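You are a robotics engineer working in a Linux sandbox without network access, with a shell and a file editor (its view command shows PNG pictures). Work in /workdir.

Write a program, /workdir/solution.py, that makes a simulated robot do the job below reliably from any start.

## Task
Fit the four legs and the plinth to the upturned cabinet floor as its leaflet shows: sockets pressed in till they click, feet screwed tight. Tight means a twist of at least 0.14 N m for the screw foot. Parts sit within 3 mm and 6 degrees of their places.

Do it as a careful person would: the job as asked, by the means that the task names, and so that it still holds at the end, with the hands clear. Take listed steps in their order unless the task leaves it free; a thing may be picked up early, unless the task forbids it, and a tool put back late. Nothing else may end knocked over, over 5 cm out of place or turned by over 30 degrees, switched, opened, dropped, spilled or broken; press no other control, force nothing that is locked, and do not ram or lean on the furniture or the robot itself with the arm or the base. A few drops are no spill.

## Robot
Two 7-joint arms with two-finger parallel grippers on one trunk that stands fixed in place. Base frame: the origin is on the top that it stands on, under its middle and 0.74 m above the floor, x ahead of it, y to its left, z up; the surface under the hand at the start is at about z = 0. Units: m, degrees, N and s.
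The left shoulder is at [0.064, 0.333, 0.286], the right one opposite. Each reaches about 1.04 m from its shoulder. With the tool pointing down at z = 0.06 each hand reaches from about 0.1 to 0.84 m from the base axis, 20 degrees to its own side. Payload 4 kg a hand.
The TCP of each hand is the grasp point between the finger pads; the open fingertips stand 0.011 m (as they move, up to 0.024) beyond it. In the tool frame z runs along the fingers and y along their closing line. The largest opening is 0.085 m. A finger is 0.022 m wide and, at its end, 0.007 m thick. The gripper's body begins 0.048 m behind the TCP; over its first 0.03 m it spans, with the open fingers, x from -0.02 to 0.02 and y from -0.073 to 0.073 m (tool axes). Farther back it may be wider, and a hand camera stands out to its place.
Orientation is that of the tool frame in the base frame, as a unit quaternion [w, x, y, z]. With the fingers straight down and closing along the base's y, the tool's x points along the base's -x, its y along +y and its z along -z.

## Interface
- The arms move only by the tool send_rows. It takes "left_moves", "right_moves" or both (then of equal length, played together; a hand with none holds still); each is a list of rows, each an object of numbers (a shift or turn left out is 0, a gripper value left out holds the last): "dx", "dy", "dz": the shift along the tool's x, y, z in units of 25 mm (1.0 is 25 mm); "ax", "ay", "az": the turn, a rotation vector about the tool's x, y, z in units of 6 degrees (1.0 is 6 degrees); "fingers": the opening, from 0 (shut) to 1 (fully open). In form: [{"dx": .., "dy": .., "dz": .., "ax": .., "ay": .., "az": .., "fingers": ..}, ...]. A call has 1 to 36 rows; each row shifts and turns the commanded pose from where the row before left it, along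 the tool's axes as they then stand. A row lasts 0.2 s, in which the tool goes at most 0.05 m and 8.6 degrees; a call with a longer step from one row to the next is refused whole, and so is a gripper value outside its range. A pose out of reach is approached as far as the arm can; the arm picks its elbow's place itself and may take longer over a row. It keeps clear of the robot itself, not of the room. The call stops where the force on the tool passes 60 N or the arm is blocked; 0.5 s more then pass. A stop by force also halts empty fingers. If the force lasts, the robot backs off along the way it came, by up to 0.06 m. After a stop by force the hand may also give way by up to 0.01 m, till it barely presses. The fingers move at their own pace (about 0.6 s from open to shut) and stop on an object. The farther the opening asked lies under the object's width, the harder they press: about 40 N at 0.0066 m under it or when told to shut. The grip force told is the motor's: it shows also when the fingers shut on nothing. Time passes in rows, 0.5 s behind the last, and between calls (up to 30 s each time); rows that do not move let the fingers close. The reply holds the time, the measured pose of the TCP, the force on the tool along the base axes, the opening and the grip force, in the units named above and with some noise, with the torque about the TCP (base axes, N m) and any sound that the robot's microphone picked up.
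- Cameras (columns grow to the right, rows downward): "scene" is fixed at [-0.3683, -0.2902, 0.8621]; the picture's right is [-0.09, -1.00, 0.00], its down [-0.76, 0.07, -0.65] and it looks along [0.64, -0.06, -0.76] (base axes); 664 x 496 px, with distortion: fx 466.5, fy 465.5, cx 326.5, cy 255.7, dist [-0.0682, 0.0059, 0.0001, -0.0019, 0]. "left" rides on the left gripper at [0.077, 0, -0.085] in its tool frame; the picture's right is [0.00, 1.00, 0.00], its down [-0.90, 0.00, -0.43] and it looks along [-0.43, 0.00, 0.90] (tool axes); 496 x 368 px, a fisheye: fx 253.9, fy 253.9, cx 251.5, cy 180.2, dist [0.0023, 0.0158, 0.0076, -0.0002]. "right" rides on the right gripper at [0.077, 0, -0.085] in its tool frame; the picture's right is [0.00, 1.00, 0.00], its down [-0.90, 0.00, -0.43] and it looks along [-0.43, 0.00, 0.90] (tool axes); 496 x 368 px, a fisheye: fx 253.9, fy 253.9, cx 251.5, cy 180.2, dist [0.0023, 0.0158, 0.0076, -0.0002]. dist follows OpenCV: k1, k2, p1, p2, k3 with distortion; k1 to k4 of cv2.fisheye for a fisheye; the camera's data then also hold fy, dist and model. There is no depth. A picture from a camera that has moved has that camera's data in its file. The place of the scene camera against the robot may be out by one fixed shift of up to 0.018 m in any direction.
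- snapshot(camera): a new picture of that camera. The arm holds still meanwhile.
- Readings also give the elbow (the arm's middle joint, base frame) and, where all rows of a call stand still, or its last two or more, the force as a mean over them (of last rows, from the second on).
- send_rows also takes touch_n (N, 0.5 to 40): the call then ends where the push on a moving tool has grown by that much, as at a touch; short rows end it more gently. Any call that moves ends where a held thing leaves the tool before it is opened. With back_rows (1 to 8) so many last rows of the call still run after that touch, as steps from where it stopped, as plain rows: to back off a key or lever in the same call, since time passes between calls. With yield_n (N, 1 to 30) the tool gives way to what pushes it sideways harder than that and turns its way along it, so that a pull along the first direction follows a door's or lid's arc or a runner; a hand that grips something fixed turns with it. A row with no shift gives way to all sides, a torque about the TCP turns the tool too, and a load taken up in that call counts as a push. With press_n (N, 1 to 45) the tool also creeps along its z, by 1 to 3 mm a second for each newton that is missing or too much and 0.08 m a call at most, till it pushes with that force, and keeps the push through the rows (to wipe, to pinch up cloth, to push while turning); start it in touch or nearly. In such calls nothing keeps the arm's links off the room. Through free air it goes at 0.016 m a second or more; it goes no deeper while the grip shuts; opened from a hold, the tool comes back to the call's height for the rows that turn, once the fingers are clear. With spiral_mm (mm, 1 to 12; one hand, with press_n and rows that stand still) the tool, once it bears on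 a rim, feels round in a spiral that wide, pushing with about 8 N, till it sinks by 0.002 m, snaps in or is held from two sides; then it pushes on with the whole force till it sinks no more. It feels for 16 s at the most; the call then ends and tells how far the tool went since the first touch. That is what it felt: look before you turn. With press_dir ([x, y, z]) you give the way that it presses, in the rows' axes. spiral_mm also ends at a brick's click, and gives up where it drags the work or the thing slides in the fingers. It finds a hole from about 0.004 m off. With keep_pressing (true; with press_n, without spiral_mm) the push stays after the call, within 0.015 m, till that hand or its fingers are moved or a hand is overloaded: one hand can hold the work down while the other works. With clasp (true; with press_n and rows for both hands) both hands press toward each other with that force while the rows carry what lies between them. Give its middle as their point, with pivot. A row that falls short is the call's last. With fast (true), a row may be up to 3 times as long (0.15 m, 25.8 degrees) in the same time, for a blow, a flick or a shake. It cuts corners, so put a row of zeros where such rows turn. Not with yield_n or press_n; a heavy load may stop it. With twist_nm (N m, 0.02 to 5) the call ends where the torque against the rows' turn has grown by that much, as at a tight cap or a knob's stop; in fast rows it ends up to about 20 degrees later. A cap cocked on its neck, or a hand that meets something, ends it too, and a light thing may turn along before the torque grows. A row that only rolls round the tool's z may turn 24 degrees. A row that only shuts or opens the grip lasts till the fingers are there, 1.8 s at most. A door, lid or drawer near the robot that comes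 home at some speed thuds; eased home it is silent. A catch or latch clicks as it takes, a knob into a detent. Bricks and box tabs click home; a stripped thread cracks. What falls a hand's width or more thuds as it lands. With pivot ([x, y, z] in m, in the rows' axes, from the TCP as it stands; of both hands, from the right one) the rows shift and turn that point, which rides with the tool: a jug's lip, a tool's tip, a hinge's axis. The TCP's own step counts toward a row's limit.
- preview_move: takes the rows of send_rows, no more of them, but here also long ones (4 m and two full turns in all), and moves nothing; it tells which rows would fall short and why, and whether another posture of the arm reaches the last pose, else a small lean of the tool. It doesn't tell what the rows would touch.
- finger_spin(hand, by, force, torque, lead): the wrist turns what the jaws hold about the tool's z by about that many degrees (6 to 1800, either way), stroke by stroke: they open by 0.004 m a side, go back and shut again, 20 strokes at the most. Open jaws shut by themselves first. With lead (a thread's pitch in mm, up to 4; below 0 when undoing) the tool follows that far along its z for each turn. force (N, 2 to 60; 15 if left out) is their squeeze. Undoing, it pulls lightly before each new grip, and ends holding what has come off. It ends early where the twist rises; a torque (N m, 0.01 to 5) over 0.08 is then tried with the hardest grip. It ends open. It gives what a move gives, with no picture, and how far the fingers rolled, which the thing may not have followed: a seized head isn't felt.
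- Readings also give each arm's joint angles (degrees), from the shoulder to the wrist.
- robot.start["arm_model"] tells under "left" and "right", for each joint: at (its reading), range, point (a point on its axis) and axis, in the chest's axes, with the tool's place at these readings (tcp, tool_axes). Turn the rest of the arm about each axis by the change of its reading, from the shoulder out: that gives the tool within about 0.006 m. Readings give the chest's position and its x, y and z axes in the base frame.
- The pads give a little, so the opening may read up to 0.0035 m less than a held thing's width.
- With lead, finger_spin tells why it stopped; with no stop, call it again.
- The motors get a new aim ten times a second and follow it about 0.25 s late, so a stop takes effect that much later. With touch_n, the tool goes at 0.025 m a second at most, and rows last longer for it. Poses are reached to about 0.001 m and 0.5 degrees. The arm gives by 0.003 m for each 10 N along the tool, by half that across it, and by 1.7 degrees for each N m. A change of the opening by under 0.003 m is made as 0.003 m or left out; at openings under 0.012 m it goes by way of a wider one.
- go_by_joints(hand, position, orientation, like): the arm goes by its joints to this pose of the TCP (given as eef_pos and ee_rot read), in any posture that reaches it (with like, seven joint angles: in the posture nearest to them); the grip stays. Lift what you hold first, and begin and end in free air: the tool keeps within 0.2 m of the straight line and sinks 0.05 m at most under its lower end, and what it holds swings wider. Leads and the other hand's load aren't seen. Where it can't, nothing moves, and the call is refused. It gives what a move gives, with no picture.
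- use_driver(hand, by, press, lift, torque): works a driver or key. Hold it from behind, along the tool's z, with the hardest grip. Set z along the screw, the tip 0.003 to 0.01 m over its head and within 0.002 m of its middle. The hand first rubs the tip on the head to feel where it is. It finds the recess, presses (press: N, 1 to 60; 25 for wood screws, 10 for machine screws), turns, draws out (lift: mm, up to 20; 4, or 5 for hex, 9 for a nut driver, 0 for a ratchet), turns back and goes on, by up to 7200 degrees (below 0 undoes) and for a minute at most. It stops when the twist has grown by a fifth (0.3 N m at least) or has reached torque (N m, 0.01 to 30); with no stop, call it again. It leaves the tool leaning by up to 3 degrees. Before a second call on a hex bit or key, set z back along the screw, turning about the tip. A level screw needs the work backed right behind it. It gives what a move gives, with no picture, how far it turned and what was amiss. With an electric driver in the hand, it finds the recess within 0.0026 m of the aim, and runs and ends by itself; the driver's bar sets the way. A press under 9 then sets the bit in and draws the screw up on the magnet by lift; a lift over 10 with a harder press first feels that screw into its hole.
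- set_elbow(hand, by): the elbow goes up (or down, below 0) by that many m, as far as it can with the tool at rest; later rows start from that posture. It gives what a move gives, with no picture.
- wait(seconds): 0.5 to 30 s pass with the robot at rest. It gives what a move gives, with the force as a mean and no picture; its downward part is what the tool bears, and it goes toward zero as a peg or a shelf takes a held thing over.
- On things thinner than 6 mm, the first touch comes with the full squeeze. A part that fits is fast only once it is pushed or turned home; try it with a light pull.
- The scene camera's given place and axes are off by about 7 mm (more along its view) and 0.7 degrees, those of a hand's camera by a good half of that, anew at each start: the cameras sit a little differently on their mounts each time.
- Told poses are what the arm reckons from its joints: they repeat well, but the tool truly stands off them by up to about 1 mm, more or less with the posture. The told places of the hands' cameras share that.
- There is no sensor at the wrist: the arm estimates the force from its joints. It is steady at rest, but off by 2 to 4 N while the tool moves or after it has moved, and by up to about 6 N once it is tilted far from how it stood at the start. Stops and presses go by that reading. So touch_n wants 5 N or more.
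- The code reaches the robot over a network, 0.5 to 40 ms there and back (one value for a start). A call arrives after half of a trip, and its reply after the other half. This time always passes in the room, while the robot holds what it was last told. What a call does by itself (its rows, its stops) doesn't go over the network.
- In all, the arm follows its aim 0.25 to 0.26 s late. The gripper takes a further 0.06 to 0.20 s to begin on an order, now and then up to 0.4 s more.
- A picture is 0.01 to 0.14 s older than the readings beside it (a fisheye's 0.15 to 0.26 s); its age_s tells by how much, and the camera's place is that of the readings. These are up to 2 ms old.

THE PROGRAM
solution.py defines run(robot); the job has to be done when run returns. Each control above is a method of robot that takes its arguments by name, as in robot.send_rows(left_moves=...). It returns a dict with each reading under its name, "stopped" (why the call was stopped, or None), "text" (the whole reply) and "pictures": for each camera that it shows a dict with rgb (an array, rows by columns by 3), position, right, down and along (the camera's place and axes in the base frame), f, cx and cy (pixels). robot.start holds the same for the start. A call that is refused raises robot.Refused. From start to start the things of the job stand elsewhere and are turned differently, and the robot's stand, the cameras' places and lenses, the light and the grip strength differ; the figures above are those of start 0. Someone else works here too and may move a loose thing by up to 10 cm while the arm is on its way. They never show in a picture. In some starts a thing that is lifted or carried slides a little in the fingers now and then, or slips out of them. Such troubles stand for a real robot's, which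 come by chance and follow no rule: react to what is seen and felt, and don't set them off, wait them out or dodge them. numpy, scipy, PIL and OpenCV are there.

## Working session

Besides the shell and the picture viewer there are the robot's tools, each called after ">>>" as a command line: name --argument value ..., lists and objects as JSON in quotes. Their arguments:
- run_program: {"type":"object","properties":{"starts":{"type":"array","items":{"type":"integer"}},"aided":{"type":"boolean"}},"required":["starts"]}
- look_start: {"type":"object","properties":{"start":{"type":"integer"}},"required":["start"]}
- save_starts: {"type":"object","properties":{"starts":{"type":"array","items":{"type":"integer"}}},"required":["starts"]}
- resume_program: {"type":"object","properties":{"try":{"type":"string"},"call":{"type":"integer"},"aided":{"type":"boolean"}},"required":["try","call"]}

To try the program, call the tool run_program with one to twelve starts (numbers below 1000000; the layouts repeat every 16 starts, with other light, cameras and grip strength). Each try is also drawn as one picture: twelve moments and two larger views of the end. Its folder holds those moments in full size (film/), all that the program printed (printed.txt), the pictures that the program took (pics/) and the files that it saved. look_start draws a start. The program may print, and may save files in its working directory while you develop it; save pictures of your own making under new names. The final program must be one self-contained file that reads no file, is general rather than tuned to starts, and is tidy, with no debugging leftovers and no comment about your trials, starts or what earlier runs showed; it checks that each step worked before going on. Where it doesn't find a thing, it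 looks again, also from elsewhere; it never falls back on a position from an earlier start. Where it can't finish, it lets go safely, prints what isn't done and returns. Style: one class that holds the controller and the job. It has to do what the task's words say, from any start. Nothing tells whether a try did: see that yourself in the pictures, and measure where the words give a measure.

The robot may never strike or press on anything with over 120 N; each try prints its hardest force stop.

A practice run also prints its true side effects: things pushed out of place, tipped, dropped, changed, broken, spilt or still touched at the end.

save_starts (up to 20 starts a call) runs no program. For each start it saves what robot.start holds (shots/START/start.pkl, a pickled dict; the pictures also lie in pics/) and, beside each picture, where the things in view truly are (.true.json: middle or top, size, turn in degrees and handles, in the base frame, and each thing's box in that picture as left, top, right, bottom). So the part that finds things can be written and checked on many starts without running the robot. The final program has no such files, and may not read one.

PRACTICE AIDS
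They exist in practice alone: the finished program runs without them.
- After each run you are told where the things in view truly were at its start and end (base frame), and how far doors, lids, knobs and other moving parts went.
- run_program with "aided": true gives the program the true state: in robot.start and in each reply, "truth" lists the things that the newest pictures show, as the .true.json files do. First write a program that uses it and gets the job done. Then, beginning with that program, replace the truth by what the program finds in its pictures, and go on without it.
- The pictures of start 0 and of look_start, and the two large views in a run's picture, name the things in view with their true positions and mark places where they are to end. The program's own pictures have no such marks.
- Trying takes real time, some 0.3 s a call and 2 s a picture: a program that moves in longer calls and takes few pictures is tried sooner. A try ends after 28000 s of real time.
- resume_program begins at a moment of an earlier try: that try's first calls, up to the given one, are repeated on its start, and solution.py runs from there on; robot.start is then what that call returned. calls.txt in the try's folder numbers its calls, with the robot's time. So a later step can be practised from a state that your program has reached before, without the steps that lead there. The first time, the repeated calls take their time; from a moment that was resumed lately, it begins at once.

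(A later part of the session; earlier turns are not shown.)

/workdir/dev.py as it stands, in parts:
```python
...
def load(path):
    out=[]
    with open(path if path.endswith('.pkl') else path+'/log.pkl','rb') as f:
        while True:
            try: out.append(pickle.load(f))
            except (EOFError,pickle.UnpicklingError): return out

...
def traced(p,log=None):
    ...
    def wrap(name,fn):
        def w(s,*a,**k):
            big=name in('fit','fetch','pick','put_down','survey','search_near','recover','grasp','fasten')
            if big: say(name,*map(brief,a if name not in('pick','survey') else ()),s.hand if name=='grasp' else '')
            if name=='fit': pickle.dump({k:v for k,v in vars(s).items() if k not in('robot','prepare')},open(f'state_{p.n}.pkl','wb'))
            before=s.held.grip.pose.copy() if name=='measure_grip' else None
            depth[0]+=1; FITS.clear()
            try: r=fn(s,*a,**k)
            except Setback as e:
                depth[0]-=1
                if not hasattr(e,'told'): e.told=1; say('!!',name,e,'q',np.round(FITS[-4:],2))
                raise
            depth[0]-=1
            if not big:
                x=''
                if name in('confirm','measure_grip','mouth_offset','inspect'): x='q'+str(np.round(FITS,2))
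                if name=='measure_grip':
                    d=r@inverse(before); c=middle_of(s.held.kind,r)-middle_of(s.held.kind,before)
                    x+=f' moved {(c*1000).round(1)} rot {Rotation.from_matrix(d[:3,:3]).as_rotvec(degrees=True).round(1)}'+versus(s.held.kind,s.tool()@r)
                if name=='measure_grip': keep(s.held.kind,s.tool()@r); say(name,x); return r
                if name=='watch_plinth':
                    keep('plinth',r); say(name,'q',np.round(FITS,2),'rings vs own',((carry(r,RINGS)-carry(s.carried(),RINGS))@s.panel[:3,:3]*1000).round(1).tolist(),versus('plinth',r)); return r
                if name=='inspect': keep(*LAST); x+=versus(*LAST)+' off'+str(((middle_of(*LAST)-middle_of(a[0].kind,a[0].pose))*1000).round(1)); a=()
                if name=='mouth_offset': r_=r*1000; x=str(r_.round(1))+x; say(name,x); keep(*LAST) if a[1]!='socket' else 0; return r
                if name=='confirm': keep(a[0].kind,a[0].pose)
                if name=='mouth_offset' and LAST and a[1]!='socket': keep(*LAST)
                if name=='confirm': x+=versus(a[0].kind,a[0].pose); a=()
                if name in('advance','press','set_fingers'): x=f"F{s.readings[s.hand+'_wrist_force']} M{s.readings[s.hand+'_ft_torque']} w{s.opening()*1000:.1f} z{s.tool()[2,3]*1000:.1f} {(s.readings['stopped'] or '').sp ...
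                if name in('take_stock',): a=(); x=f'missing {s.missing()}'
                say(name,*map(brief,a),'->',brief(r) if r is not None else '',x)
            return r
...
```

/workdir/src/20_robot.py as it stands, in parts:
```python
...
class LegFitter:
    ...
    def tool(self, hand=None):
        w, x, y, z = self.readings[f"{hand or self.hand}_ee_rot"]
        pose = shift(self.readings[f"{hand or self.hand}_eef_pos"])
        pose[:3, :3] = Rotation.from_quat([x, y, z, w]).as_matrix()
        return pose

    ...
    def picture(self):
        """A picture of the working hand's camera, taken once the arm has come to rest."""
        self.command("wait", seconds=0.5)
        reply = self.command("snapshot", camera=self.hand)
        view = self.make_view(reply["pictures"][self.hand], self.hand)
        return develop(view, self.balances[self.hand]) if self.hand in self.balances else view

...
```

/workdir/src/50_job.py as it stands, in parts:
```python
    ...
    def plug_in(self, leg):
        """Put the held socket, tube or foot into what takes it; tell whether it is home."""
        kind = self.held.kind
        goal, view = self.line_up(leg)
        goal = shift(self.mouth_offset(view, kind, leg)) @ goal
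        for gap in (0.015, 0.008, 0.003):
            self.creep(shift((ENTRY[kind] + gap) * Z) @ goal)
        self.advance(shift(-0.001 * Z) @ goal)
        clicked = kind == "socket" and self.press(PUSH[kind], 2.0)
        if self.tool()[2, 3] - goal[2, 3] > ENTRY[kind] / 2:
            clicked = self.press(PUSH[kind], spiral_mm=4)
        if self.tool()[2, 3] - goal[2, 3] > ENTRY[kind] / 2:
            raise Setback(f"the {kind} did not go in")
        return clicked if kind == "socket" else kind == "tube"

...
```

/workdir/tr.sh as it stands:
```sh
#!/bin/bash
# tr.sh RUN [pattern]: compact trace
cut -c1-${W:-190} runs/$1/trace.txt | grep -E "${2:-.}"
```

>>> run_program --starts '[0,1,3,5,6,8,9,10,11,12,13,14]' --aided true

```text
start 0: the program ran to its end; ended at 709 s after 448 calls; force stops 0; side effects: none; picture: runs/018_start0/film.png
truly, at the start (base frame, m): leg tube middle [0.087, 0.048, 0.043], turned -23.0 degrees; leg tube middle [0.649, -0.699, 0.052], turned -45.0 degrees; leg tube middle [0.207, -0.192, 0.052], turned -145.0 degrees; leg tube middle [0.549, -0.72, 0.043], turned 134.0 degrees; plinth board middle [0.535, -0.229, 0.047], turned -45.0 degrees; leg socket middle [-0.028, -0.146, 0.019], turned 53.0 degrees; leg socket middle [0.455, -0.644, 0.019], turned -70.0 degrees; leg socket middle [0.109, -0.116, 0.031], turned -85.0 degrees; leg socket middle [0.614, -0.757, 0.019], turned -161.0 degrees; screw foot middle [0.14, -0.267, 0.024], turned 50.0 degrees; screw foot middle [0.587, -0.523, 0.035], turned -45.0 degrees; screw foot middle [0.298, -0.064, 0.033], turned -125.0 degrees; screw foot middle [0.674, -0.622, 0.031], turned 157.0 degrees; cabinet floor panel middle [0.417, -0.347, 0.018],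 turned -45.0 degrees; leg leaflet middle [0.643, -0.121, 0.133], turned -45.0 degrees; leg kit board middle [0.449, -0.315, 0.018], turned -45.0 degrees
truly, at the end (base frame, m): leg tube middle [0.086, 0.048, 0.043], turned -23.0 degrees; leg tube middle [0.661, -0.626, 0.052], turned -42.0 degrees; leg tube middle [0.135, -0.119, 0.025], turned -132.0 degrees; leg tube middle [0.549, -0.72, 0.043], turned 134.0 degrees; plinth board middle [0.522, -0.159, 0.042], turned -42.0 degrees; leg socket middle [0.533, -0.26, 0.028], turned -45.0 degrees; leg socket middle [0.396, -0.578, 0.019], turned -60.0 degrees; leg socket middle [0.276, -0.295, 0.038], turned 135.0 degrees; leg socket middle [0.357, -0.214, 0.038], turned -45.0 degrees; screw foot middle [0.14, -0.267, 0.024], turned 50.0 degrees; screw foot middle [0.31, -0.665, 0.024], turned -82.0 degrees; screw foot middle [0.261, 0.012, 0.027], turned -132.0 degrees; screw foot middle [0.683, -0.535, 0.032], turned 112.0 degrees; cabinet floor panel middle [0.403, -0.359, 0.024], turned -45.0 degrees; leg kit board middle [0.439, -0.253, 0.018], turned -42.0 degrees
Trying again, as a move was stopped: stopped in row 3 (right hand): the held thing left the tool; the commanded pose is now the measured one
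Trying again, as the socket is not where it was
Trying again, as the socket is not between the fingers
Trying again, as a socket has popped out
Trying again, as the socket is not where it was
Trying again, as a socket has popped out
Trying again, as a move was stopped: stopped in row 2 (right hand): the force on the tool changed by as much as was asked; the commanded pose now lies on the row's line, as far along as the tool got
Trying again, as a move was stopped: stopped in row 2 (right hand): the force on the tool changed by as much as was asked; the commanded pose now lies on the row's line, as far along as the tool got
Trying again, as a move was stopped: stopped in row 2 (right hand): the force on the tool changed by as much as was asked; the commanded pose now lies on the row's line, as far along as the tool got
Trying again, as a move was stopped: stopped in row 2 (right hand): the force on the tool changed by as much as was asked; the commanded pose now lies on the row's line, as far along as the tool got
Trying again, as a move was stopped: stopped in row 2 (right hand): the force on the tool changed by as much as was asked; the commanded pose now lies on the row's line, as far along as the tool got
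Trying again, as a move was stopped: stopped in row 2 (right hand): the force on the tool changed by as much as was asked; the commanded pose now lies on the row's line, as far along as the tool got
Trying again, as a move was stopped: stopped in row 2 (right hand): the force on the tool changed by as much as was asked; the commanded pose now lies on the row's line, as far along as the tool got
Giving up, as a move was stopped: stopped in row 2 (right hand): the force on the tool changed by as much as was asked; the commanded pose now lies on the row's line, as far along as the tool got
Not done: 2 x socket
Not done: 4 x tube
Not done: 1 x plinth
Not done: 4 x foot

start 1: the program ran to its end; ended at 1907 s after 968 calls; force stops 0; side effects: none; picture: runs/018_start1/film.png
truly, at the start (base frame, m): leg tube middle [0.263, -0.057, 0.052], turned 134.0 degrees; leg tube middle [0.667, -0.732, 0.052], turned -86.0 degrees; leg tube middle [0.116, 0.057, 0.043], turned -11.0 degrees; leg tube middle [0.702, -0.646, 0.052], turned -45.0 degrees; plinth board middle [0.535, -0.229, 0.047], turned -45.0 degrees; leg socket middle [0.072, -0.124, 0.032], turned 128.0 degrees; leg socket middle [0.516, -0.706, 0.019], turned 66.0 degrees; leg socket middle [0.195, 0.011, 0.028], turned -143.0 degrees; leg socket middle [0.582, -0.772, 0.019], turned -37.0 degrees; screw foot middle [0.045, -0.214, 0.024], turned -98.0 degrees; screw foot middle [0.587, -0.523, 0.035], turned -45.0 degrees; screw foot middle [0.175, -0.354, 0.024], turned -44.0 degrees; screw foot middle [0.648, -0.585, 0.035], turned -45.0 degrees; cabinet floor panel middle [0.417, -0.347, 0.018], turned -45.0 degrees; leg leaflet middle [0.643, -0.121, 0.133], turned -45.0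 degrees; leg kit board middle [0.449, -0.315, 0.018], turned -45.0 degrees
truly, at the end (base frame, m): leg tube middle [0.291, -0.283, 0.078], turned 133.0 degrees; leg tube middle [0.563, -0.393, 0.078], turned 43.0 degrees; leg tube middle [0.482, -0.474, 0.078], turned -47.0 degrees; leg tube middle [0.373, -0.202, 0.078], turned 43.0 degrees; plinth board middle [0.375, -0.39, 0.065], turned -45.0 degrees; leg socket middle [0.563, -0.393, 0.036], turned 135.0 degrees; leg socket middle [0.482, -0.474, 0.036], turned 135.0 degrees; leg socket middle [0.291, -0.283, 0.036], turned 135.0 degrees; leg socket middle [0.373, -0.202, 0.036], turned -45.0 degrees; screw foot middle [0.563, -0.393, 0.12], turned -99.0 degrees; screw foot middle [0.291, -0.283, 0.12], turned -8.0 degrees; screw foot middle [0.373, -0.202, 0.12], turned -62.0 degrees; screw foot middle [0.482, -0.474, 0.12], turned -8.0 degrees; cabinet floor panel middle [0.418, -0.346, 0.018], turned -45.0 degrees; leg kit board middle [0.449, -0.315, 0.018], turned -45.0 degrees
Trying again, as the socket does not sit as it should
Trying again, as the socket does not sit as it should
Trying again, as the socket does not sit as it should
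Trying again, as the socket does not sit as it should
Trying again, as the plinth does not sit as it should
Trying again, as no plinth is to be found
Trying again, as no plinth is to be found
Trying again, as there is no clear way for the arm
Trying again, as there is no clear way for the arm

start 3: the program ran to its end; ended at 1328 s after 581 calls; force stops 0; side effects: none; picture: runs/018_start3/film.png
truly, at the start (base frame, m): leg tube middle [0.198, -0.4, 0.043], turned -124.0 degrees; leg tube middle [0.591, -0.786, 0.043], turned 100.0 degrees; leg tube middle [0.259, -0.125, 0.052], turned 90.0 degrees; leg tube middle [0.702, -0.646, 0.052], turned -45.0 degrees; plinth board middle [0.535, -0.229, 0.047], turned -45.0 degrees; leg socket middle [0.272, -0.019, 0.028], turned -37.0 degrees; leg socket middle [0.427, -0.618, 0.019], turned 102.0 degrees; leg socket middle [0.135, -0.243, 0.024], turned -107.0 degrees; leg socket middle [0.59, -0.643, 0.03], turned -45.0 degrees; screw foot middle [0.035, -0.209, 0.024], turned 158.0 degrees; screw foot middle [0.587, -0.523, 0.035], turned -45.0 degrees; screw foot middle [0.333, -0.081, 0.033], turned -146.0 degrees; screw foot middle [0.648, -0.585, 0.035], turned -45.0 degrees; leg leaflet middle [0.643, -0.121, 0.133], turned -45.0 degrees; cabinet floor panel middle [0.417, -0.347, 0.018], turned -45.0 degrees; leg kit board middle [0.449, -0.315, 0.018], turned -45.0 degrees
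truly, at the end (base frame, m): leg tube middle [0.29, -0.282, 0.078], turned -137.0 degrees; leg tube middle [0.372, -0.201, 0.078], turned -137.0 degrees; leg tube middle [0.481, -0.474, 0.078], turned 43.0 degrees; leg tube middle [0.562, -0.392, 0.078], turned 43.0 degrees; plinth board middle [0.374, -0.389, 0.065], turned -45.0 degrees; leg socket middle [0.481, -0.474, 0.036], turned -45.0 degrees; leg socket middle [0.372, -0.201, 0.036], turned 135.0 degrees; leg socket middle [0.562, -0.392, 0.036], turned -45.0 degrees; leg socket middle [0.29, -0.282, 0.036], turned 135.0 degrees; screw foot middle [0.562, -0.392, 0.12], turned 169.0 degrees; screw foot middle [0.29, -0.282, 0.12], turned -19.0 degrees; screw foot middle [0.481, -0.474, 0.12], turned 127.0 degrees; screw foot middle [0.372, -0.201, 0.12], turned -44.0 degrees; cabinet floor panel middle [0.417, -0.346, 0.018], turned -45.0 degrees; leg kit board middle [0.449, -0.315, 0.018], turned -45.0 degrees
Trying again, as the fingers did not shut on the socket
Trying again, as the socket is not where it was

start 5: the program ran to its end; ended at 1273 s after 526 calls; force stops 0; side effects: none; picture: runs/018_start5/film.png
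truly, at the start (base frame, m): leg tube middle [0.043, -0.229, 0.043], turned 164.0 degrees; leg tube middle [0.77, -0.725, 0.016], turned 41.0 degrees; leg tube middle [0.354, -0.059, 0.052], turned -131.0 degrees; leg tube middle [0.573, -0.695, 0.043], turned 93.0 degrees; plinth board middle [0.564, -0.195, 0.047], turned 135.0 degrees; leg socket middle [0.156, -0.242, 0.019], turned 66.0 degrees; leg socket middle [0.406, -0.498, 0.019], turned 175.0 degrees; leg socket middle [0.156, -0.138, 0.03], turned -45.0 degrees; leg socket middle [0.629, -0.641, 0.028], turned -9.0 degrees; screw foot middle [0.218, -0.305, 0.024], turned -26.0 degrees; screw foot middle [0.655, -0.75, 0.024], turned -107.0 degrees; screw foot middle [0.25, -0.112, 0.033], turned -115.0 degrees; screw foot middle [0.66, -0.518, 0.033], turned -116.0 degrees; leg leaflet middle [0.678, -0.086, 0.133], turned -45.0 degrees; cabinet floor panel middle [0.453, -0.311, 0.018], turned -45.0 degrees; leg kit board middle [0.484, -0.279, 0.018], turned -45.0 degrees
truly, at the end (base frame, m): leg tube middle [0.407, -0.166, 0.078], turned 133.0 degrees; leg tube middle [0.598, -0.357, 0.078], turned 133.0 degrees; leg tube middle [0.516, -0.439, 0.078], turned -137.0 degrees; leg tube middle [0.325, -0.247, 0.078], turned 133.0 degrees; plinth board middle [0.41, -0.354, 0.065], turned -45.0 degrees; leg socket middle [0.598, -0.357, 0.036], turned -45.0 degrees; leg socket middle [0.325, -0.247, 0.036], turned -45.0 degrees; leg socket middle [0.407, -0.166, 0.036], turned -45.0 degrees; leg socket middle [0.516, -0.439, 0.036], turned -45.0 degrees; screw foot middle [0.598, -0.357, 0.12], turned -56.0 degrees; screw foot middle [0.407, -0.166, 0.12], turned 10.0 degrees; screw foot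 middle [0.516, -0.439, 0.12], turned 48.0 degrees; screw foot middle [0.325, -0.247, 0.12], turned -117.0 degrees; cabinet floor panel middle [0.453, -0.311, 0.018], turned -45.0 degrees; leg kit board middle [0.485, -0.279, 0.018], turned -45.0 degrees

start 6: the program ran to its end; ended at 1454 s after 638 calls; force stops 0; side effects: none; picture: runs/018_start6/film.png
truly, at the start (base frame, m): leg tube middle [0.205, -0.188, 0.052], turned 145.0 degrees; leg tube middle [0.495, -0.774, 0.043], turned 143.0 degrees; leg tube middle [0.272, -0.071, 0.052], turned -41.0 degrees; leg tube middle [0.745, -0.741, 0.016], turned -130.0 degrees; plinth board middle [0.535, -0.229, 0.047], turned -45.0 degrees; leg socket middle [0.204, 0.003, 0.028], turned 176.0 degrees; leg socket middle [0.433, -0.59, 0.019], turned -104.0 degrees; leg socket middle [0.093, -0.198, 0.023], turned 96.0 degrees; leg socket middle [0.59, -0.643, 0.03], turned -45.0 degrees; screw foot middle [0.175, -0.368, 0.024], turned 77.0 degrees; screw foot middle [0.549, -0.701, 0.024], turned -148.0 degrees; screw foot middle [-0.021, -0.162, 0.024], turned 29.0 degrees; screw foot middle [0.648, -0.585, 0.035], turned -45.0 degrees; leg leaflet middle [0.643, -0.121, 0.133], turned -45.0 degrees; cabinet floor panel middle [0.417, -0.347, 0.018], turned -45.0 degrees; leg kit board middle [0.449, -0.315, 0.018], turned -45.0 degrees
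truly, at the end (base frame, m): leg tube middle [0.48, -0.474, 0.078], turned 133.0 degrees; leg tube middle [0.29, -0.283, 0.078], turned 133.0 degrees; leg tube middle [0.371, -0.202, 0.078], turned -47.0 degrees; leg tube middle [0.562, -0.393, 0.078], turned 133.0 degrees; plinth board middle [0.374, -0.39, 0.065], turned -45.0 degrees; leg socket middle [0.29, -0.283, 0.036], turned -45.0 degrees; leg socket middle [0.48, -0.474, 0.036], turned -45.0 degrees; leg socket middle [0.562, -0.393, 0.036], turned 135.0 degrees; leg socket middle [0.371, -0.202, 0.036], turned 135.0 degrees; screw foot middle [0.371, -0.202, 0.12], turned 74.0 degrees; screw foot middle [0.29, -0.283, 0.12], turned -93.0 degrees; screw foot middle [0.562, -0.393, 0.12], turned -19.0 degrees; screw foot middle [0.48, -0.474, 0.12], turned 2.0 degrees; cabinet floor panel middle [0.417, -0.347, 0.018], turned -45.0 degrees; leg kit board middle [0.449, -0.315, 0.018], turned -45.0 degrees
Taking another way, as go_by_joints was refused: it found no way there; nothing moved
Taking another way, as go_by_joints was refused: it found no way there; nothing moved
Taking another way, as go_by_joints was refused: it found no way there; nothing moved
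Taking another way, as go_by_joints was refused: it found no way there; nothing moved
Trying again, as the tube keeps shifting in the fingers
Trying again, as the tube did not go in
Trying again, as the tube did not go in
Trying again, as the tube is not where it was

start 8: the program ran to its end; ended at 737 s after 489 calls; force stops 0; side effects: none; picture: runs/018_start8/film.png
truly, at the start (base frame, m): leg tube middle [-0.014, -0.178, 0.016], turned -53.0 degrees; leg tube middle [0.495, -0.745, 0.043], turned 81.0 degrees; leg tube middle [0.28, -0.108, 0.052], turned 126.0 degrees; leg tube middle [0.738, -0.661, 0.052], turned -93.0 degrees; plinth board middle [0.535, -0.229, 0.047], turned -45.0 degrees; leg socket middle [0.126, -0.255, 0.019], turned 139.0 degrees; leg socket middle [0.375, -0.567, 0.019], turned -67.0 degrees; leg socket middle [0.185, -0.371, 0.019], turned -151.0 degrees; leg socket middle [0.662, -0.709, 0.032], turned -61.0 degrees; screw foot middle [0.179, -0.115, 0.035], turned -126.0 degrees; screw foot middle [0.587, -0.523, 0.035], turned -45.0 degrees; screw foot middle [0.221, 0.003, 0.033], turned 6.0 degrees; screw foot middle [0.648, -0.585, 0.035], turned -45.0 degrees; leg leaflet middle [0.643, -0.121, 0.133], turned -45.0 degrees; cabinet floor panel middle [0.417, -0.347, 0.018], turned -45.0 degrees; leg kit board middle [0.449, -0.315, 0.018], turned -45.0 degrees
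truly, at the end (base frame, m): leg tube middle [-0.014, -0.178, 0.016], turned -53.0 degrees; leg tube middle [0.495, -0.745, 0.043], turned 81.0 degrees; leg tube middle [0.275, -0.111, 0.052], turned 125.0 degrees; leg tube middle [0.722, -0.673, 0.052], turned -95.0 degrees; plinth board middle [0.528, -0.237, 0.047], turned -46.0 degrees; leg socket middle [0.306, -0.673, 0.028], turned 90.0 degrees; leg socket middle [0.282, -0.339, 0.039], turned 88.0 degrees; leg socket middle [0.397, -0.342, 0.046], turned -92.0 degrees; leg socket middle [0.274, -0.608, 0.032], turned -92.0 degrees; screw foot middle [0.174, -0.116, 0.035], turned -128.0 degrees; screw foot middle [0.573, -0.533, 0.035], turned -46.0 degrees; screw foot middle [0.218, 0.001, 0.033], turned 4.0 degrees; screw foot middle [0.633, -0.596, 0.035], turned -46.0 degrees; cabinet floor panel middle [0.324, -0.474, 0.02], turned -92.0 degrees; leg kit board middle [0.439, -0.322, 0.018], turned -46.0 degrees
Trying again, as a move was stopped: stopped in row 3 (right hand): the held thing left the tool; the commanded pose is now the measured one
Trying again, as the socket is not where it was
Trying again, as a socket has popped out
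Trying again, as the socket does not sit as it should
Trying again, as the socket does not sit as it should
Trying again, as the socket does not sit as it should
Trying again, as the socket does not sit as it should
Trying again, as the socket does not sit as it should
Trying again, as the socket does not sit as it should
Giving up, as the socket is not where it was
Not done: 1 x socket
Not done: 4 x tube
Not done: 1 x plinth
Not done: 4 x foot

start 9: the program ran to its end; ended at 50 s after 32 calls; force stops 0; side effects: none; picture: runs/018_start9/film.png
truly, at the start (base frame, m): leg tube middle [0.175, -0.057, 0.052], turned 169.0 degrees; leg tube middle [0.548, -0.768, 0.043], turned -174.0 degrees; leg tube middle [0.354, -0.087, 0.052], turned -7.0 degrees; leg tube middle [0.698, -0.687, 0.052], turned 158.0 degrees; plinth board middle [0.535, -0.229, 0.047], turned -45.0 degrees; leg socket middle [0.154, -0.287, 0.019], turned 78.0 degrees; leg socket middle [0.51, -0.644, 0.019], turned 37.0 degrees; leg socket middle [0.185, -0.172, 0.028], turned -171.0 degrees; leg socket middle [0.591, -0.704, 0.019], turned -57.0 degrees; screw foot middle [0.034, -0.206, 0.024], turned 148.0 degrees; screw foot middle [0.587, -0.523, 0.035], turned -45.0 degrees; screw foot middle [0.271, -0.05, 0.033], turned -59.0 degrees; screw foot middle [0.648, -0.585, 0.035], turned -45.0 degrees; leg leaflet middle [0.643, -0.121, 0.133], turned -45.0 degrees; cabinet floor panel middle [0.417, -0.347, 0.018], turned -45.0 degrees; leg kit board middle [0.449, -0.315, 0.018], turned -45.0 degrees
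truly, at the end (base frame, m): leg tube middle [0.175, -0.057, 0.052], turned 169.0 degrees; leg tube middle [0.548, -0.768, 0.043], turned -174.0 degrees; leg tube middle [0.354, -0.087, 0.052], turned -7.0 degrees; leg tube middle [0.698, -0.687, 0.052], turned 158.0 degrees; plinth board middle [0.535, -0.229, 0.047], turned -45.0 degrees; leg socket middle [0.154, -0.287, 0.019], turned 78.0 degrees; leg socket middle [0.51, -0.644, 0.019], turned 37.0 degrees; leg socket middle [0.185, -0.172, 0.028], turned -171.0 degrees; leg socket middle [0.591, -0.704, 0.019], turned -57.0 degrees; screw foot middle [0.034, -0.206, 0.024], turned 148.0 degrees; screw foot middle [0.587, -0.523, 0.035], turned -45.0 degrees; screw foot middle [0.271, -0.05, 0.033], turned -59.0 degrees; screw foot middle [0.648, -0.585, 0.035], turned -45.0 degrees; cabinet floor panel middle [0.417, -0.347, 0.018], turned -45.0 degrees; leg kit board middle [0.449, -0.315, 0.018], turned -45.0 degrees
Giving up, as the panel's holes are not in sight
Not done: 4 x socket
Not done: 4 x tube
Not done: 1 x plinth
Not done: 4 x foot

start 10: the program ran to its end; ended at 577 s after 375 calls; force stops 0; side effects: wj leg3 on the floor; table chopstick was pushed out of place; table spoon was pushed out of place; table chopstick was pushed out of place; picture: runs/018_start10/film.png
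truly, at the start (base frame, m): leg tube middle [0.279, -0.038, 0.052], turned -75.0 degrees; leg tube middle [0.687, -0.708, 0.052], turned 87.0 degrees; leg tube middle [0.003, -0.145, 0.016], turned -48.0 degrees; leg tube middle [0.583, -0.715, 0.043], turned -5.0 degrees; plinth board middle [0.571, -0.193, 0.047], turned -45.0 degrees; leg socket middle [0.143, -0.255, 0.019], turned 26.0 degrees; leg socket middle [0.446, -0.527, 0.019], turned -43.0 degrees; leg socket middle [0.105, -0.163, 0.019], turned -114.0 degrees; leg socket middle [0.621, -0.649, 0.024], turned -48.0 degrees; screw foot middle [0.249, -0.181, 0.033], turned 161.0 degrees; screw foot middle [0.622, -0.488, 0.035], turned -45.0 degrees; screw foot middle [0.361, -0.073, 0.033], turned 28.0 degrees; screw foot middle [0.718, -0.588, 0.033], turned -133.0 degrees; cabinet floor panel middle [0.453, -0.311, 0.018], turned -45.0 degrees; leg kit board middle [0.484, -0.279, 0.018], turned -45.0 degrees; leg leaflet middle [0.678, -0.086, 0.133], turned -45.0 degrees
truly, at the end (base frame, m): leg tube middle [0.421, -0.373, 0.025], turned -150.0 degrees; leg tube middle [0.867, -0.999, 0.016], turned -84.0 degrees; leg tube middle [0.003, -0.145, 0.016], turned -48.0 degrees; leg tube middle [0.353, -0.973, -0.724], turned 65.0 degrees; plinth board middle [0.696, -0.457, 0.045], turned -41.0 degrees; leg socket middle [0.121, -0.408, 0.019], turned -138.0 degrees; leg socket middle [0.455, -0.502, 0.077], turned -41.0 degrees; leg socket middle [0.657, -0.679, 0.043], turned 139.0 degrees; leg socket middle [0.408, -0.165, 0.028], turned -46.0 degrees; screw foot middle [0.376, -0.475, 0.027], turned 58.0 degrees; screw foot middle [0.766, -0.75, 0.035], turned -40.0 degrees; screw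 foot middle [0.477, -0.374, 0.027], turned 18.0 degrees; screw foot middle [0.844, -0.853, 0.027], turned -73.0 degrees; cabinet floor panel middle [0.585, -0.555, 0.041], turned -41.0 degrees; leg kit board middle [0.614, -0.551, 0.018], turned -41.0 degrees
Trying again, as the socket did not go in
Trying again, as a move was stopped: stopped in row 8 (right hand): the force on the tool changed by as much as was asked; the commanded pose now lies on the row's line, as far along as the tool got
Trying again, as a move was stopped: stopped in row 5 (right hand): the force on the tool changed by as much as was asked; the commanded pose now lies on the row's line, as far along as the tool got
Trying again, as the socket is not where it was
Trying again, as something has come near the socket
Trying again, as a move was stopped: stopped (right hand): the held thing left the tool; the commanded pose is now the measured one
Trying again, as the socket does not sit as it should
Trying again, as the socket does not sit as it should
Trying again, as the socket does not sit as it should
Giving up, as the socket does not sit as it should
Not done: 2 x socket
Not done: 4 x tube
Not done: 1 x plinth
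Not done: 4 x foot

start 11: the program ran to its end; ended at 1304 s after 548 calls; force stops 0; side effects: none; picture: runs/018_start11/film.png
truly, at the start (base frame, m): leg tube middle [0.291, -0.045, 0.052], turned -143.0 degrees; leg tube middle [0.611, -0.778, 0.016], turned -46.0 degrees; leg tube middle [0.213, -0.025, 0.052], turned -61.0 degrees; leg tube middle [0.702, -0.646, 0.052], turned -45.0 degrees; plinth board middle [0.535, -0.229, 0.047], turned -45.0 degrees; leg socket middle [-0.015, -0.165, 0.019], turned -2.0 degrees; leg socket middle [0.489, -0.628, 0.019], turned -75.0 degrees; leg socket middle [0.121, 0.036, 0.019], turned -75.0 degrees; leg socket middle [0.573, -0.705, 0.019], turned -20.0 degrees; screw foot middle [0.219, -0.379, 0.024], turned -76.0 degrees; screw foot middle [0.587, -0.523, 0.035], turned -45.0 degrees; screw foot middle [0.26, -0.129, 0.033], turned -57.0 degrees; screw foot middle [0.648, -0.585, 0.035], turned -45.0 degrees; cabinet floor panel middle [0.417, -0.347, 0.018], turned -45.0 degrees; leg kit board middle [0.449, -0.315, 0.018], turned -45.0 degrees; leg leaflet middle [0.643, -0.121, 0.133], turned -45.0 degrees
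truly, at the end (base frame, m): leg tube middle [0.48, -0.474, 0.078], turned -137.0 degrees; leg tube middle [0.562, -0.392, 0.078], turned -47.0 degrees; leg tube middle [0.371, -0.201, 0.078], turned -47.0 degrees; leg tube middle [0.289, -0.282, 0.078], turned -137.0 degrees; plinth board middle [0.374, -0.39, 0.065], turned -45.0 degrees; leg socket middle [0.562, -0.392, 0.036], turned -45.0 degrees; leg socket middle [0.48, -0.474, 0.036], turned -45.0 degrees; leg socket middle [0.289, -0.282, 0.036], turned -45.0 degrees; leg socket middle [0.371, -0.201, 0.036], turned -45.0 degrees; screw foot middle [0.562, -0.392, 0.12], turned -14.0 degrees; screw foot middle [0.289, -0.282, 0.12], turned -7.0 degrees; screw foot middle [0.48, -0.474, 0.12], turned -162.0 degrees; screw foot middle [0.371, -0.201, 0.12], turned -44.0 degrees; cabinet floor panel middle [0.417, -0.346, 0.018], turned -45.0 degrees; leg kit board middle [0.449, -0.315, 0.018], turned -45.0 degrees
Trying again, as the plinth in the hand can't be made out

start 12: the program ran to its end; ended at 384 s after 175 calls; force stops 0; side effects: none; picture: runs/018_start12/film.png
truly, at the start (base frame, m): leg tube middle [0.305, -0.081, 0.052], turned -56.0 degrees; leg tube middle [0.522, -0.764, 0.043], turned -44.0 degrees; leg tube middle [0.77, -0.748, 0.016], turned 60.0 degrees; plinth board middle [0.552, -0.246, 0.047], turned -45.0 degrees; leg socket middle [0.011, -0.196, 0.019], turned 44.0 degrees; leg socket middle [0.435, -0.619, 0.019], turned -138.0 degrees; leg socket middle [0.189, -0.361, 0.019], turned -156.0 degrees; leg socket middle [0.555, -0.691, 0.019], turned -45.0 degrees; screw foot middle [0.279, -0.163, 0.033], turned -149.0 degrees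; screw foot middle [0.587, -0.523, 0.035], turned -45.0 degrees; screw foot middle [0.226, -0.034, 0.033], turned 86.0 degrees; screw foot middle [0.658, -0.633, 0.033], turned -20.0 degrees; leg leaflet middle [0.643, -0.121, 0.133], turned -45.0 degrees; cabinet floor panel middle [0.417, -0.347, 0.018], turned -45.0 degrees; leg kit board middle [0.449, -0.315, 0.018], turned -45.0 degrees
truly, at the end (base frame, m): leg tube middle [0.305, -0.081, 0.052], turned -56.0 degrees; leg tube middle [0.522, -0.764, 0.043], turned -44.0 degrees; leg tube middle [0.098, -0.131, 0.052], turned -102.0 degrees; leg tube middle [0.77, -0.748, 0.016], turned 60.0 degrees; plinth board middle [0.552, -0.246, 0.047], turned -45.0 degrees; leg socket middle [0.011, -0.196, 0.019], turned 44.0 degrees; leg socket middle [0.29, -0.283, 0.036], turned 135.0 degrees; leg socket middle [0.372, -0.202, 0.036], turned -45.0 degrees; leg socket middle [0.481, -0.474, 0.036], turned -45.0 degrees; screw foot middle [0.279, -0.163, 0.033], turned -149.0 degrees; screw foot middle [0.587, -0.523, 0.035], turned -45.0 degrees; screw foot middle [0.226, -0.034, 0.033], turned 86.0 degrees; screw foot middle [0.658, -0.633, 0.033], turned -20.0 degrees; cabinet floor panel middle [0.417, -0.347, 0.018], turned -45.0 degrees; leg kit board middle [0.449, -0.315, 0.018], turned -45.0 degrees
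Trying again, as there is no clear way for the arm
Trying again, as there is no clear way for the arm
Trying again, as there is no clear way for the arm
Trying again, as there is no clear way for the arm
Trying again, as there is no clear way for the arm
Trying again, as there is no clear way for the arm
Trying again, as there is no clear way for the arm
Trying again, as there is no clear way for the arm
Trying again, as there is no clear way for the arm
Giving up, as there is no clear way for the arm
Not done: 1 x socket
Not done: 4 x tube
Not done: 1 x plinth
Not done: 4 x foot

start 13: the program ran to its end; ended at 2239 s after 1445 calls; force stops 0; side effects: wj socket3 on the floor; picture: runs/018_start13/film.png
truly, at the start (base frame, m): leg tube middle [0.213, -0.141, 0.052], turned -157.0 degrees; leg tube middle [0.703, -0.802, 0.016], turned 35.0 degrees; leg tube middle [0.182, -0.072, 0.052], turned -152.0 degrees; leg tube middle [0.567, -0.81, 0.043], turned -146.0 degrees; plinth board middle [0.535, -0.228, 0.047], turned -45.0 degrees; leg socket middle [0.05, -0.204, 0.019], turned 141.0 degrees; leg socket middle [0.424, -0.606, 0.019], turned 74.0 degrees; leg socket middle [0.255, -0.035, 0.028], turned 53.0 degrees; leg socket middle [0.609, -0.662, 0.03], turned 21.0 degrees; screw foot middle [0.314, -0.113, 0.033], turned -4.0 degrees; screw foot middle [0.587, -0.523, 0.035], turned -45.0 degrees; screw foot middle [0.152, -0.009, 0.033], turned 122.0 degrees; screw foot middle [0.648, -0.585, 0.035], turned -45.0 degrees; cabinet floor panel middle [0.417, -0.346, 0.018], turned -45.0 degrees; leg kit board middle [0.449, -0.315, 0.018], turned -45.0 degrees; leg leaflet middle [0.649, -0.124, 0.133], turned -44.0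 degrees
truly, at the end (base frame, m): leg tube middle [0.213, -0.141, 0.052], turned -157.0 degrees; leg tube middle [0.703, -0.802, 0.016], turned 35.0 degrees; leg tube middle [0.183, -0.072, 0.052], turned -152.0 degrees; leg tube middle [0.567, -0.81, 0.043], turned -146.0 degrees; plinth board middle [0.535, -0.228, 0.047], turned -45.0 degrees; leg socket middle [0.372, -0.202, 0.036], turned 135.0 degrees; leg socket middle [0.481, -0.474, 0.036], turned 135.0 degrees; leg socket middle [0.29, -0.283, 0.036], turned 135.0 degrees; leg socket middle [-0.055, -0.461, -0.717], turned -62.0 degrees; screw foot middle [0.28, -0.126, 0.027], turned 106.0 degrees; screw foot middle [0.587, -0.523, 0.035], turned -45.0 degrees; screw foot middle [0.152, -0.009, 0.033], turned 122.0 degrees; screw foot middle [0.648, -0.585, 0.035], turned -45.0 degrees; cabinet floor panel middle [0.417, -0.347, 0.018], turned -45.0 degrees; leg kit board middle [0.449, -0.315, 0.018], turned -45.0 degrees
Trying again, as a move was stopped: stopped in row 14 (right hand): the force on the tool changed by as much as was asked; the commanded pose now lies on the row's line, as far along as the tool got
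Trying again, as a move was stopped: stopped in row 14 (right hand): the force on the tool changed by as much as was asked; the commanded pose now lies on the row's line, as far along as the tool got
Trying again, as a move was stopped: stopped in row 4 (right hand): the force on the tool changed by as much as was asked; the commanded pose now lies on the row's line, as far along as the tool got
Trying again, as a move was stopped: stopped (right hand): the held thing left the tool; the commanded pose is now the measured one
Trying again, as the fingers did not shut on the socket
Trying again, as no socket is to be found
Trying again, as no socket is to be found
Trying again, as no socket is to be found
Trying again, as no socket is to be found
Trying again, as no socket is to be found
Trying again, as no socket is to be found
Trying again, as no socket is to be found
Trying again, as no socket is to be found
Trying again, as no socket is to be found
Giving up, as no socket is to be found
Not done: 1 x socket
Not done: 4 x tube
Not done: 1 x plinth
Not done: 4 x foot

start 14: the program ran to its end; ended at 1564 s after 1023 calls; force stops 0; side effects: none; picture: runs/018_start14/film.png
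truly, at the start (base frame, m): leg tube middle [0.189, -0.279, 0.052], turned 44.0 degrees; leg tube middle [0.538, -0.749, 0.043], turned 133.0 degrees; leg tube middle [0.139, -0.459, 0.043], turned 22.0 degrees; leg tube middle [0.676, -0.605, 0.052], turned -134.0 degrees; plinth board middle [0.535, -0.228, 0.047], turned -45.0 degrees; leg socket middle [0.098, -0.243, 0.019], turned -132.0 degrees; leg socket middle [0.364, -0.554, 0.019], turned 178.0 degrees; leg socket middle [0.011, -0.18, 0.019], turned -148.0 degrees; leg socket middle [0.625, -0.631, 0.028], turned 139.0 degrees; screw foot middle [0.316, -0.097, 0.033], turned 69.0 degrees; screw foot middle [0.587, -0.523, 0.035], turned -45.0 degrees; screw foot middle [0.175, -0.192, 0.033], turned -16.0 degrees; screw foot middle [0.668, -0.764, 0.018], turned 74.0 degrees; leg leaflet middle [0.643, -0.121, 0.133], turned -45.0 degrees; cabinet floor panel middle [0.417, -0.346, 0.018], turned -45.0 degrees; leg kit board middle [0.449, -0.315, 0.018], turned -45.0 degrees
truly, at the end (base frame, m): leg tube middle [0.481, -0.474, 0.078], turned 45.0 degrees; leg tube middle [0.372, -0.201, 0.078], turned -135.0 degrees; leg tube middle [0.563, -0.393, 0.078], turned 135.0 degrees; leg tube middle [0.288, -0.284, 0.078], turned -135.0 degrees; plinth board middle [0.371, -0.391, 0.103], turned -45.0 degrees; leg socket middle [0.563, -0.393, 0.036], turned 135.0 degrees; leg socket middle [0.29, -0.283, 0.036], turned 135.0 degrees; leg socket middle [0.372, -0.202, 0.036], turned 135.0 degrees; leg socket middle [0.481, -0.474, 0.036], turned 135.0 degrees; screw foot middle [0.316, -0.097, 0.033], turned 69.0 degrees; screw foot middle [0.587, -0.523, 0.035], turned -45.0 degrees; screw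 foot middle [0.175, -0.192, 0.033], turned -16.0 degrees; screw foot middle [0.668, -0.764, 0.018], turned 74.0 degrees; cabinet floor panel middle [0.418, -0.347, 0.018], turned -45.0 degrees; leg kit board middle [0.449, -0.315, 0.018], turned -45.0 degrees
Trying again, as a ring has stayed on top of its tube
Trying again, as a ring has stayed on top of its tube
Trying again, as a ring has stayed on top of its tube
Trying again, as the plinth does not sit as it should
Trying again, as no plinth is to be found
Trying again, as no plinth is to be found
Trying again, as no plinth is to be found
Trying again, as no plinth is to be found
Trying again, as no plinth is to be found
Giving up, as no plinth is to be found
Not done: 1 x plinth
Not done: 4 x foot
```

```bash
cd /workdir; W=170 ./tr.sh 018_start0 | grep -n "" | sed -n '1,200p' | awk -F: '{$1="";print}' | grep -v "^ *[0-9]* #[0-9]* *\(fit \|fetch\)" | sed 's/  */ /g' | head -48
```

```text
 29 #21 calibrate_camera -> [view,view,view,view..] 
 60 #41 calibrate_camera -> [view,view,view,view..] 
 60 #41 survey 
 130 #89 take_stock -> [] missing []
 158 #90 grasp socket<[108.4, -115.2, 12.0] tilt3.6 yaw95.4> grip(lean -10 h43 o53) right
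 159 #92 confirm -> q[0.79] err[ 0.2 -0. -0.7] tilt 3.6/4 yaw 0.2
 165 #95 advance 10 -> 0.0003129 F[-1.0, -1.2, 1.1] M[-0.02, -0.1, 0.12] w53.1 z54.9 
 178 #102 measure_grip q[0.67 0.32] moved [-0.1 0.3 0.2] rot [-0.1 0.5 0.1] err[-0.9 0.2 -0.7] tilt 0.6/0 yaw -0.1
 178 #102 mouth_offset [-0.2 -0.6 0. ]q[]
 185 #107 advance -> 0.005919 F[0.1, -2.2, 1.3] M[0.14, 0.25, 0.27] w36.0 z64.7 the force on the
 187 #108 press 45 2 -> True F[-4.8, -2.1, 43.9] M[0.29, 0.39, 0.37] w36.0 z58.5 
 192 #113 sits -> True q[0.8] err[-0.4 0.5 -1. ] tilt 0.3/0 yaw -0.0 off[-0.3 -0.6 -0.4]
 196 #115 grasp socket<[454.8, -643.9, -0.5] tilt0.5 yaw109.9> grip(lean -0 h40 o53) right
 197 #117 confirm -> q[0.84] err[-0.2 0.7 -1.1] tilt 0.7/0 yaw -0.1
 203 #120 advance 10 -> 0.0006126 F[-0.6, -1.4, -0.6] M[-0.02, -0.01, 0.04] w53.1 z39.8 
 213 #127 measure_grip q[0.73 0.43] moved [-0.6 0.3 0.2] rot [-0.2 -1.2 0.1] err[-1. 0. -0.7] tilt 1.4/1 yaw -0.2
 213 #127 mouth_offset [-0.2 -0.3 0. ]q[]
 220 #132 advance -> 0.006632 F[-1.4, -1.6, -0.4] M[0.12, 0.21, 0.06] w36.0 z62.6 the force on the
 223 #133 press 45 2 -> True F[-14.3, 2.3, 44.2] M[0.0, 0.61, 0.13] w36.0 z55.9 
 228 #138 sits -> True q[0.81] err[ 0.4 -0.7 -1.1] tilt 0.2/0 yaw -0.2 off[-0. -0.4 -0.5]
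 234 #140 grasp socket<[613.4, -756.6, -0.7] tilt0.9 yaw-161.1> grip(lean -0 h40 o53) right
 235 #142 confirm -> q[0.8] err[-0.7 -0.1 -1.2] tilt 0.9/0 yaw -0.2
 241 #145 advance 10 -> 0.0007701 F[-0.4, -0.9, 0.7] M[-0.08, -0.08, 0.13] w53.1 z38.5 
 255 #152 measure_grip q[0.68 0.3 ] moved [-0.3 0.3 -3. ] rot [ 0.1 -1.6 0.2] err[ 0.5 -0.2 1.3] tilt 1.4/1 yaw -0.3
 255 #152 mouth_offset [-0.3 -0.6 0. ]q[]
 262 #157 advance -> 0.01246 F[-1.2, -2.0, 0.4] M[0.09, -0.02, 0.05] w36.0 z65.2 the force on the
 264 #158 press 45 2 -> True F[-5.7, -2.0, 49.9] M[0.41, 1.51, 0.47] w36.0 z54.6 
 270 #163 sits -> True q[0.87] err[-0.2 -0.3 -1.2] tilt 0.8/0 yaw -0.1 off[-0.7 -0.5 -0.6]
 278 #167 grasp socket<[-28.3, -145.8, -1.1] tilt0.2 yaw53.2> grip(lean -10 h43 o53) right
 279 #169 confirm -> q[0.83] err[ 0.1 0.5 -0.8] tilt 0.2/0 yaw 0.0
 286 #172 advance 10 -> 0.000624 F[-2.3, -0.7, 1.4] M[-0.02, -0.08, 0.15] w53.1 z42.5 
 305 #181 measure_grip q[0.66 0.31] moved [ 0. 0.3 -0.1] rot [ 1.2 -0.8 0.3] err[ 0.1 -1.3 -0.7] tilt 1.4/1 yaw -0.6
 305 #181 mouth_offset [-0.1 0.1 0. ]q[]
 311 #186 advance -> 0.006498 F[-1.2, 0.6, 1.0] M[-0.2, 0.03, -0.11] w36.0 z65.0 the force on the
 314 #187 press 45 2 -> True F[-15.1, 1.0, 44.2] M[0.0, 0.59, 0.03] w36.0 z58.2 
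 318 #190 send_rows heard thud | stopped in row 3 (right hand) the held thing left the tool; the commanded pose is now the measured one z139.6
 318 #190 !! fit a move was stopped stopped in row 3 (right hand) the held thing left the tool; the commanded pose is now the measured one q []
 318 #190 recover 
 319 #191 fasten socket<[561.9, -393.3, 15.3] tilt0.3 yaw-45.1> 
 322 #193 grasp socket<[561.9, -393.3, 15.3] tilt0.3 yaw-45.1> grip(lean -0 h40 o53) right
 322 #195 !! confirm the socket is not where it was q [0.23]
 322 #195 unseat socket<[561.9, -393.3, 15.3] tilt0.3 yaw-45.1> -> 
 322 #195 recover 
 323 #196 search_near [0.562, -0.3934, 0.0341] 
 338 #208 take_stock -> [] missing []
 338 #208 search_near [0.562, -0.3934, 0.0341] 
 361 #220 take_stock -> [] missing []
 365 #221 grasp foot<[586.5, -523.4, 10.9] tilt0.4 yaw-42.5> grip(lean -0 h48 o72) right
```

```bash
cd /workdir && cat > cl.py <<'EOF'
"""cl.py RUN A B: raw calls."""
import sys,dev,numpy as np
L=dev.load('runs/'+sys.argv[1])
for i in range(int(sys.argv[2]),min(int(sys.argv[3])+1,len(L))):
    n,k,r=L[i]
    if isinstance(r,str): print(i,n,'REFUSED',r[:80]); continue
    if n=='snapshot': print(i,n); continue
    h=k.get('hand') or ('left' if 'left_moves' in k else 'right')
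    rows=k.get(h+'_moves',[]); o={a:b for a,b in k.items() if a in('touch_n','press_n','spiral_mm')}
    print(i,n[:4],h[0],len(rows),rows[0].get('fingers','') if rows else '',o or '',r['clock'],'p',(np.array(r[h+'_eef_pos'])*1000).round(1),'F',r[h+'_wrist_force'],'M',r[h+'_ft_torque'],'w',round(r[h+'_width']*1000,1),'g',r[h+'_gripper_force'],r.get('heard',''),(r['stopped'] or '')[:70].replace('stopped ',''))
EOF
python3 cl.py 018_start0 186 191; python3 cl.py 018_start0 158 161;  W=170 ./tr.sh 018_start8 | sed 's/  */ /g' | grep -m1 -B6 '!!'
```

```text
186 send r 2  {'touch_n': 8.0} 311.4 p [ 562.  -391.5   65. ] F [-1.2, 0.6, 1.0] M [-0.2, 0.03, -0.11] w 36.0 g 39.7  in row 2 (right hand): the force on the tool changed by as muc
187 send r 10  {'press_n': 45.0} 314.0 p [ 562.8 -391.7   58.2] F [-15.1, 1.0, 44.2] M [0.0, 0.59, 0.03] w 36.0 g 39.9 snap 
188 send r 1 0.6270588235294117  315.5 p [ 562.8 -391.4   57.2] F [-0.8, -0.2, 0.9] M [-0.2, 0.04, 0.13] w 54.1 g 0.0  
189 send r 4   316.8 p [ 565.2 -386.4   77.6] F [-2.7, -1.7, -6.2] M [-0.52, -0.25, 0.13] w 55.4 g 18.8  
190 send r 3   318.2 p [ 567.  -385.6  139.6] F [-0.3, 0.0, -0.3] M [-0.14, -0.01, 0.18] w 53.5 g 0.0 thud in row 3 (right hand): the held thing left the tool; the comma
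191 send r 1   319.0 p [ 566.2 -385.8  159.9] F [-1.0, -1.0, 0.1] M [-0.09, -0.03, 0.04] w 53.5 g 0.0  
158 send r 10  {'press_n': 45.0} 264.2 p [ 371.8 -201.8   54.6] F [-5.7, -2.0, 49.9] M [0.41, 1.51, 0.47] w 36.0 g 39.6 snap 
159 send r 1 0.6270588235294117  266.1 p [ 370.6 -201.9   54.8] F [0.5, -0.7, 1.4] M [-0.08, 0.08, 0.1] w 53.1 g 0.0  
160 send r 4   267.5 p [ 370.1 -203.1   82.2] F [-0.4, -0.9, 0.6] M [-0.03, 0.11, -0.08] w 53.1 g 0.1  
161 send r 2   268.5 p [ 369.8 -203.   136.1] F [-0.9, -0.4, 0.7] M [-0.14, -0.05, 0.04] w 53.1 g 0.0  
 293 #177 fit socket 2 
 303 #182 measure_grip q[0.82 0.23] moved [0.2 0.3 0.5] rot [0.6 1.5 0.5] err[-0.2 -0.1 0. ] tilt 1.6/1 yaw 0.1
 303 #182 mouth_offset [-0.4 0.3 -0. ]q[]
 310 #187 advance -> 0.006401 F[-2.2, -1.4, 0.0] M[0.01, -0.28, 0.28] w36.0 z65.6 the force on the
 312 #188 press 45 2 -> True F[-14.0, -3.2, 45.2] M[0.31, 0.11, 0.13] w36.0 z58.4 
 317 #191 send_rows stopped in row 3 (right hand): the held thing left the tool; the commanded pose is now the measured one z140.3
 317 #191 !! fit a move was stopped: stopped in row 3 (right hand): the held thing left the tool; the commanded pose is now the measured one q []
```

```bash
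cd /workdir && python3 - <<'EOF'
import dev
L=dev.load('runs/018_start0')
for i in (187,188,189):
    print(i,L[i][1] if i!=187 else {k:v for k,v in L[i][1].items() if 'moves' not in k}); print('   ',[l for l in L[i][2]['text'].split('\n') if not l.startswith(('left','chest','right_j','right_el'))])
EOF
python3 cl.py 018_start8 188 191;  W=100 ./tr.sh 018_start5 "advance ->" | sed -n 6p
```

```text
187 {'press_n': 45.0, 'press_dir': [0.16382225945672502, -0.020652485786295062, 0.986273664931463]}
    ['clock: 314.0', 'right_eef_pos: [0.5628, -0.3917, 0.0582]', 'right_ee_rot: [0.038, 0.92, 0.384, -0.072]', 'right_wrist_force: [-15.1, 1.0, 44.2]', 'right_mean force: [-12.25, 0.98, 34.09]', 'right_ft_torque: [0.0, 0.59, 0.03]', 'right_width: 0.036', 'right_gripper_force: 39.9', "right joints allow a turn about the tool's z of: [270.0, -170.0]", 'heard: snap']
188 {'right_moves': [{'fingers': 0.6270588235294117}]}
    ['clock: 315.5', 'right_eef_pos: [0.5628, -0.3914, 0.0572]', 'right_ee_rot: [0.039, 0.919, 0.385, -0.072]', 'right_wrist_force: [-0.8, -0.2, 0.9]', 'right_mean force: [-1.15, -0.11, 1.61]', 'right_ft_torque: [-0.2, 0.04, 0.13]', 'right_width: 0.0541', 'right_gripper_force: 0.0', "right joints allow a turn about the tool's z of: [270.0, -170.0]"]
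189 {'right_moves': [{'dx': -4.163336342344337e-16, 'dy': 0.0, 'dz': -0.44999999999999996, 'ax': 3.914880838720228e-17, 'ay': -2.1972715402978103e-17, 'az': 1.8503582875605252e-16}, {'dx': -4.1736907405377494e-16, 'dy': -1.8448441323904294e-18, 'dz': -0.44999999999999996, 'ax': 3.914880838720228e-17, 'ay': -2.1972715402978103e-17, 'az': 1.8503582875605252e-16}, {'dx': -4.1840451387311617e-16, 'dy': -3.689688264780859e-18, 'dz': -0.44999999999999996, 'ax': 3.914880838720228e-17, 'ay': -2.1972715402978103e-17, 'az': 1.8503582875605252e-16}, {'dx': -4.194399536924574e-16, 'dy': -5.534532397171288e-18, 'dz': -0.44999999999999996, 'ax': 3.914880838720228e-17, 'ay': -2.1972715402978103e-17, 'az': 1.8503582875605252e-16}]}
    ['clock: 316.8', 'right_eef_pos: [0.5652, -0.3864, 0.0776]', 'right_ee_rot: [0.043, 0.918, 0.389, -0.073]', 'right_wrist_force: [-2.7, -1.7, -6.2]', 'right_ft_torque: [-0.52, -0.25, 0.13]', 'right_width: 0.0554', 'right_gripper_force: 18.8', "right joints allow a turn about the tool's z of: [270.0, -170.0]"]
188 send r 10  {'press_n': 45.0} 312.2 p [ 556.5 -397.1   58.4] F [-14.0, -3.2, 45.2] M [0.31, 0.11, 0.13] w 36.0 g 42.5 snap 
189 send r 1 0.6270588235294117  314.2 p [ 555.9 -397.9   58.4] F [-0.7, -0.4, -1.0] M [-0.1, -0.09, 0.18] w 54.0 g 0.0  
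190 send r 4   315.5 p [ 537.6 -412.3   69.3] F [5.6, 3.9, -6.4] M [-0.13, -0.39, -0.1] w 55.6 g 18.9  
191 send r 3   316.8 p [ 536.3 -416.   140.3] F [-1.9, -1.2, 0.3] M [-0.09, -0.21, 0.15] w 53.3 g 0.0  in row 3 (right hand): the held thing left the tool; the comma
  367 #229   advance -> 0.001084 F[-4.0, -1.2, 5.1] M[0.26, -0.33, 0.21] w31.9 z103.8 
```

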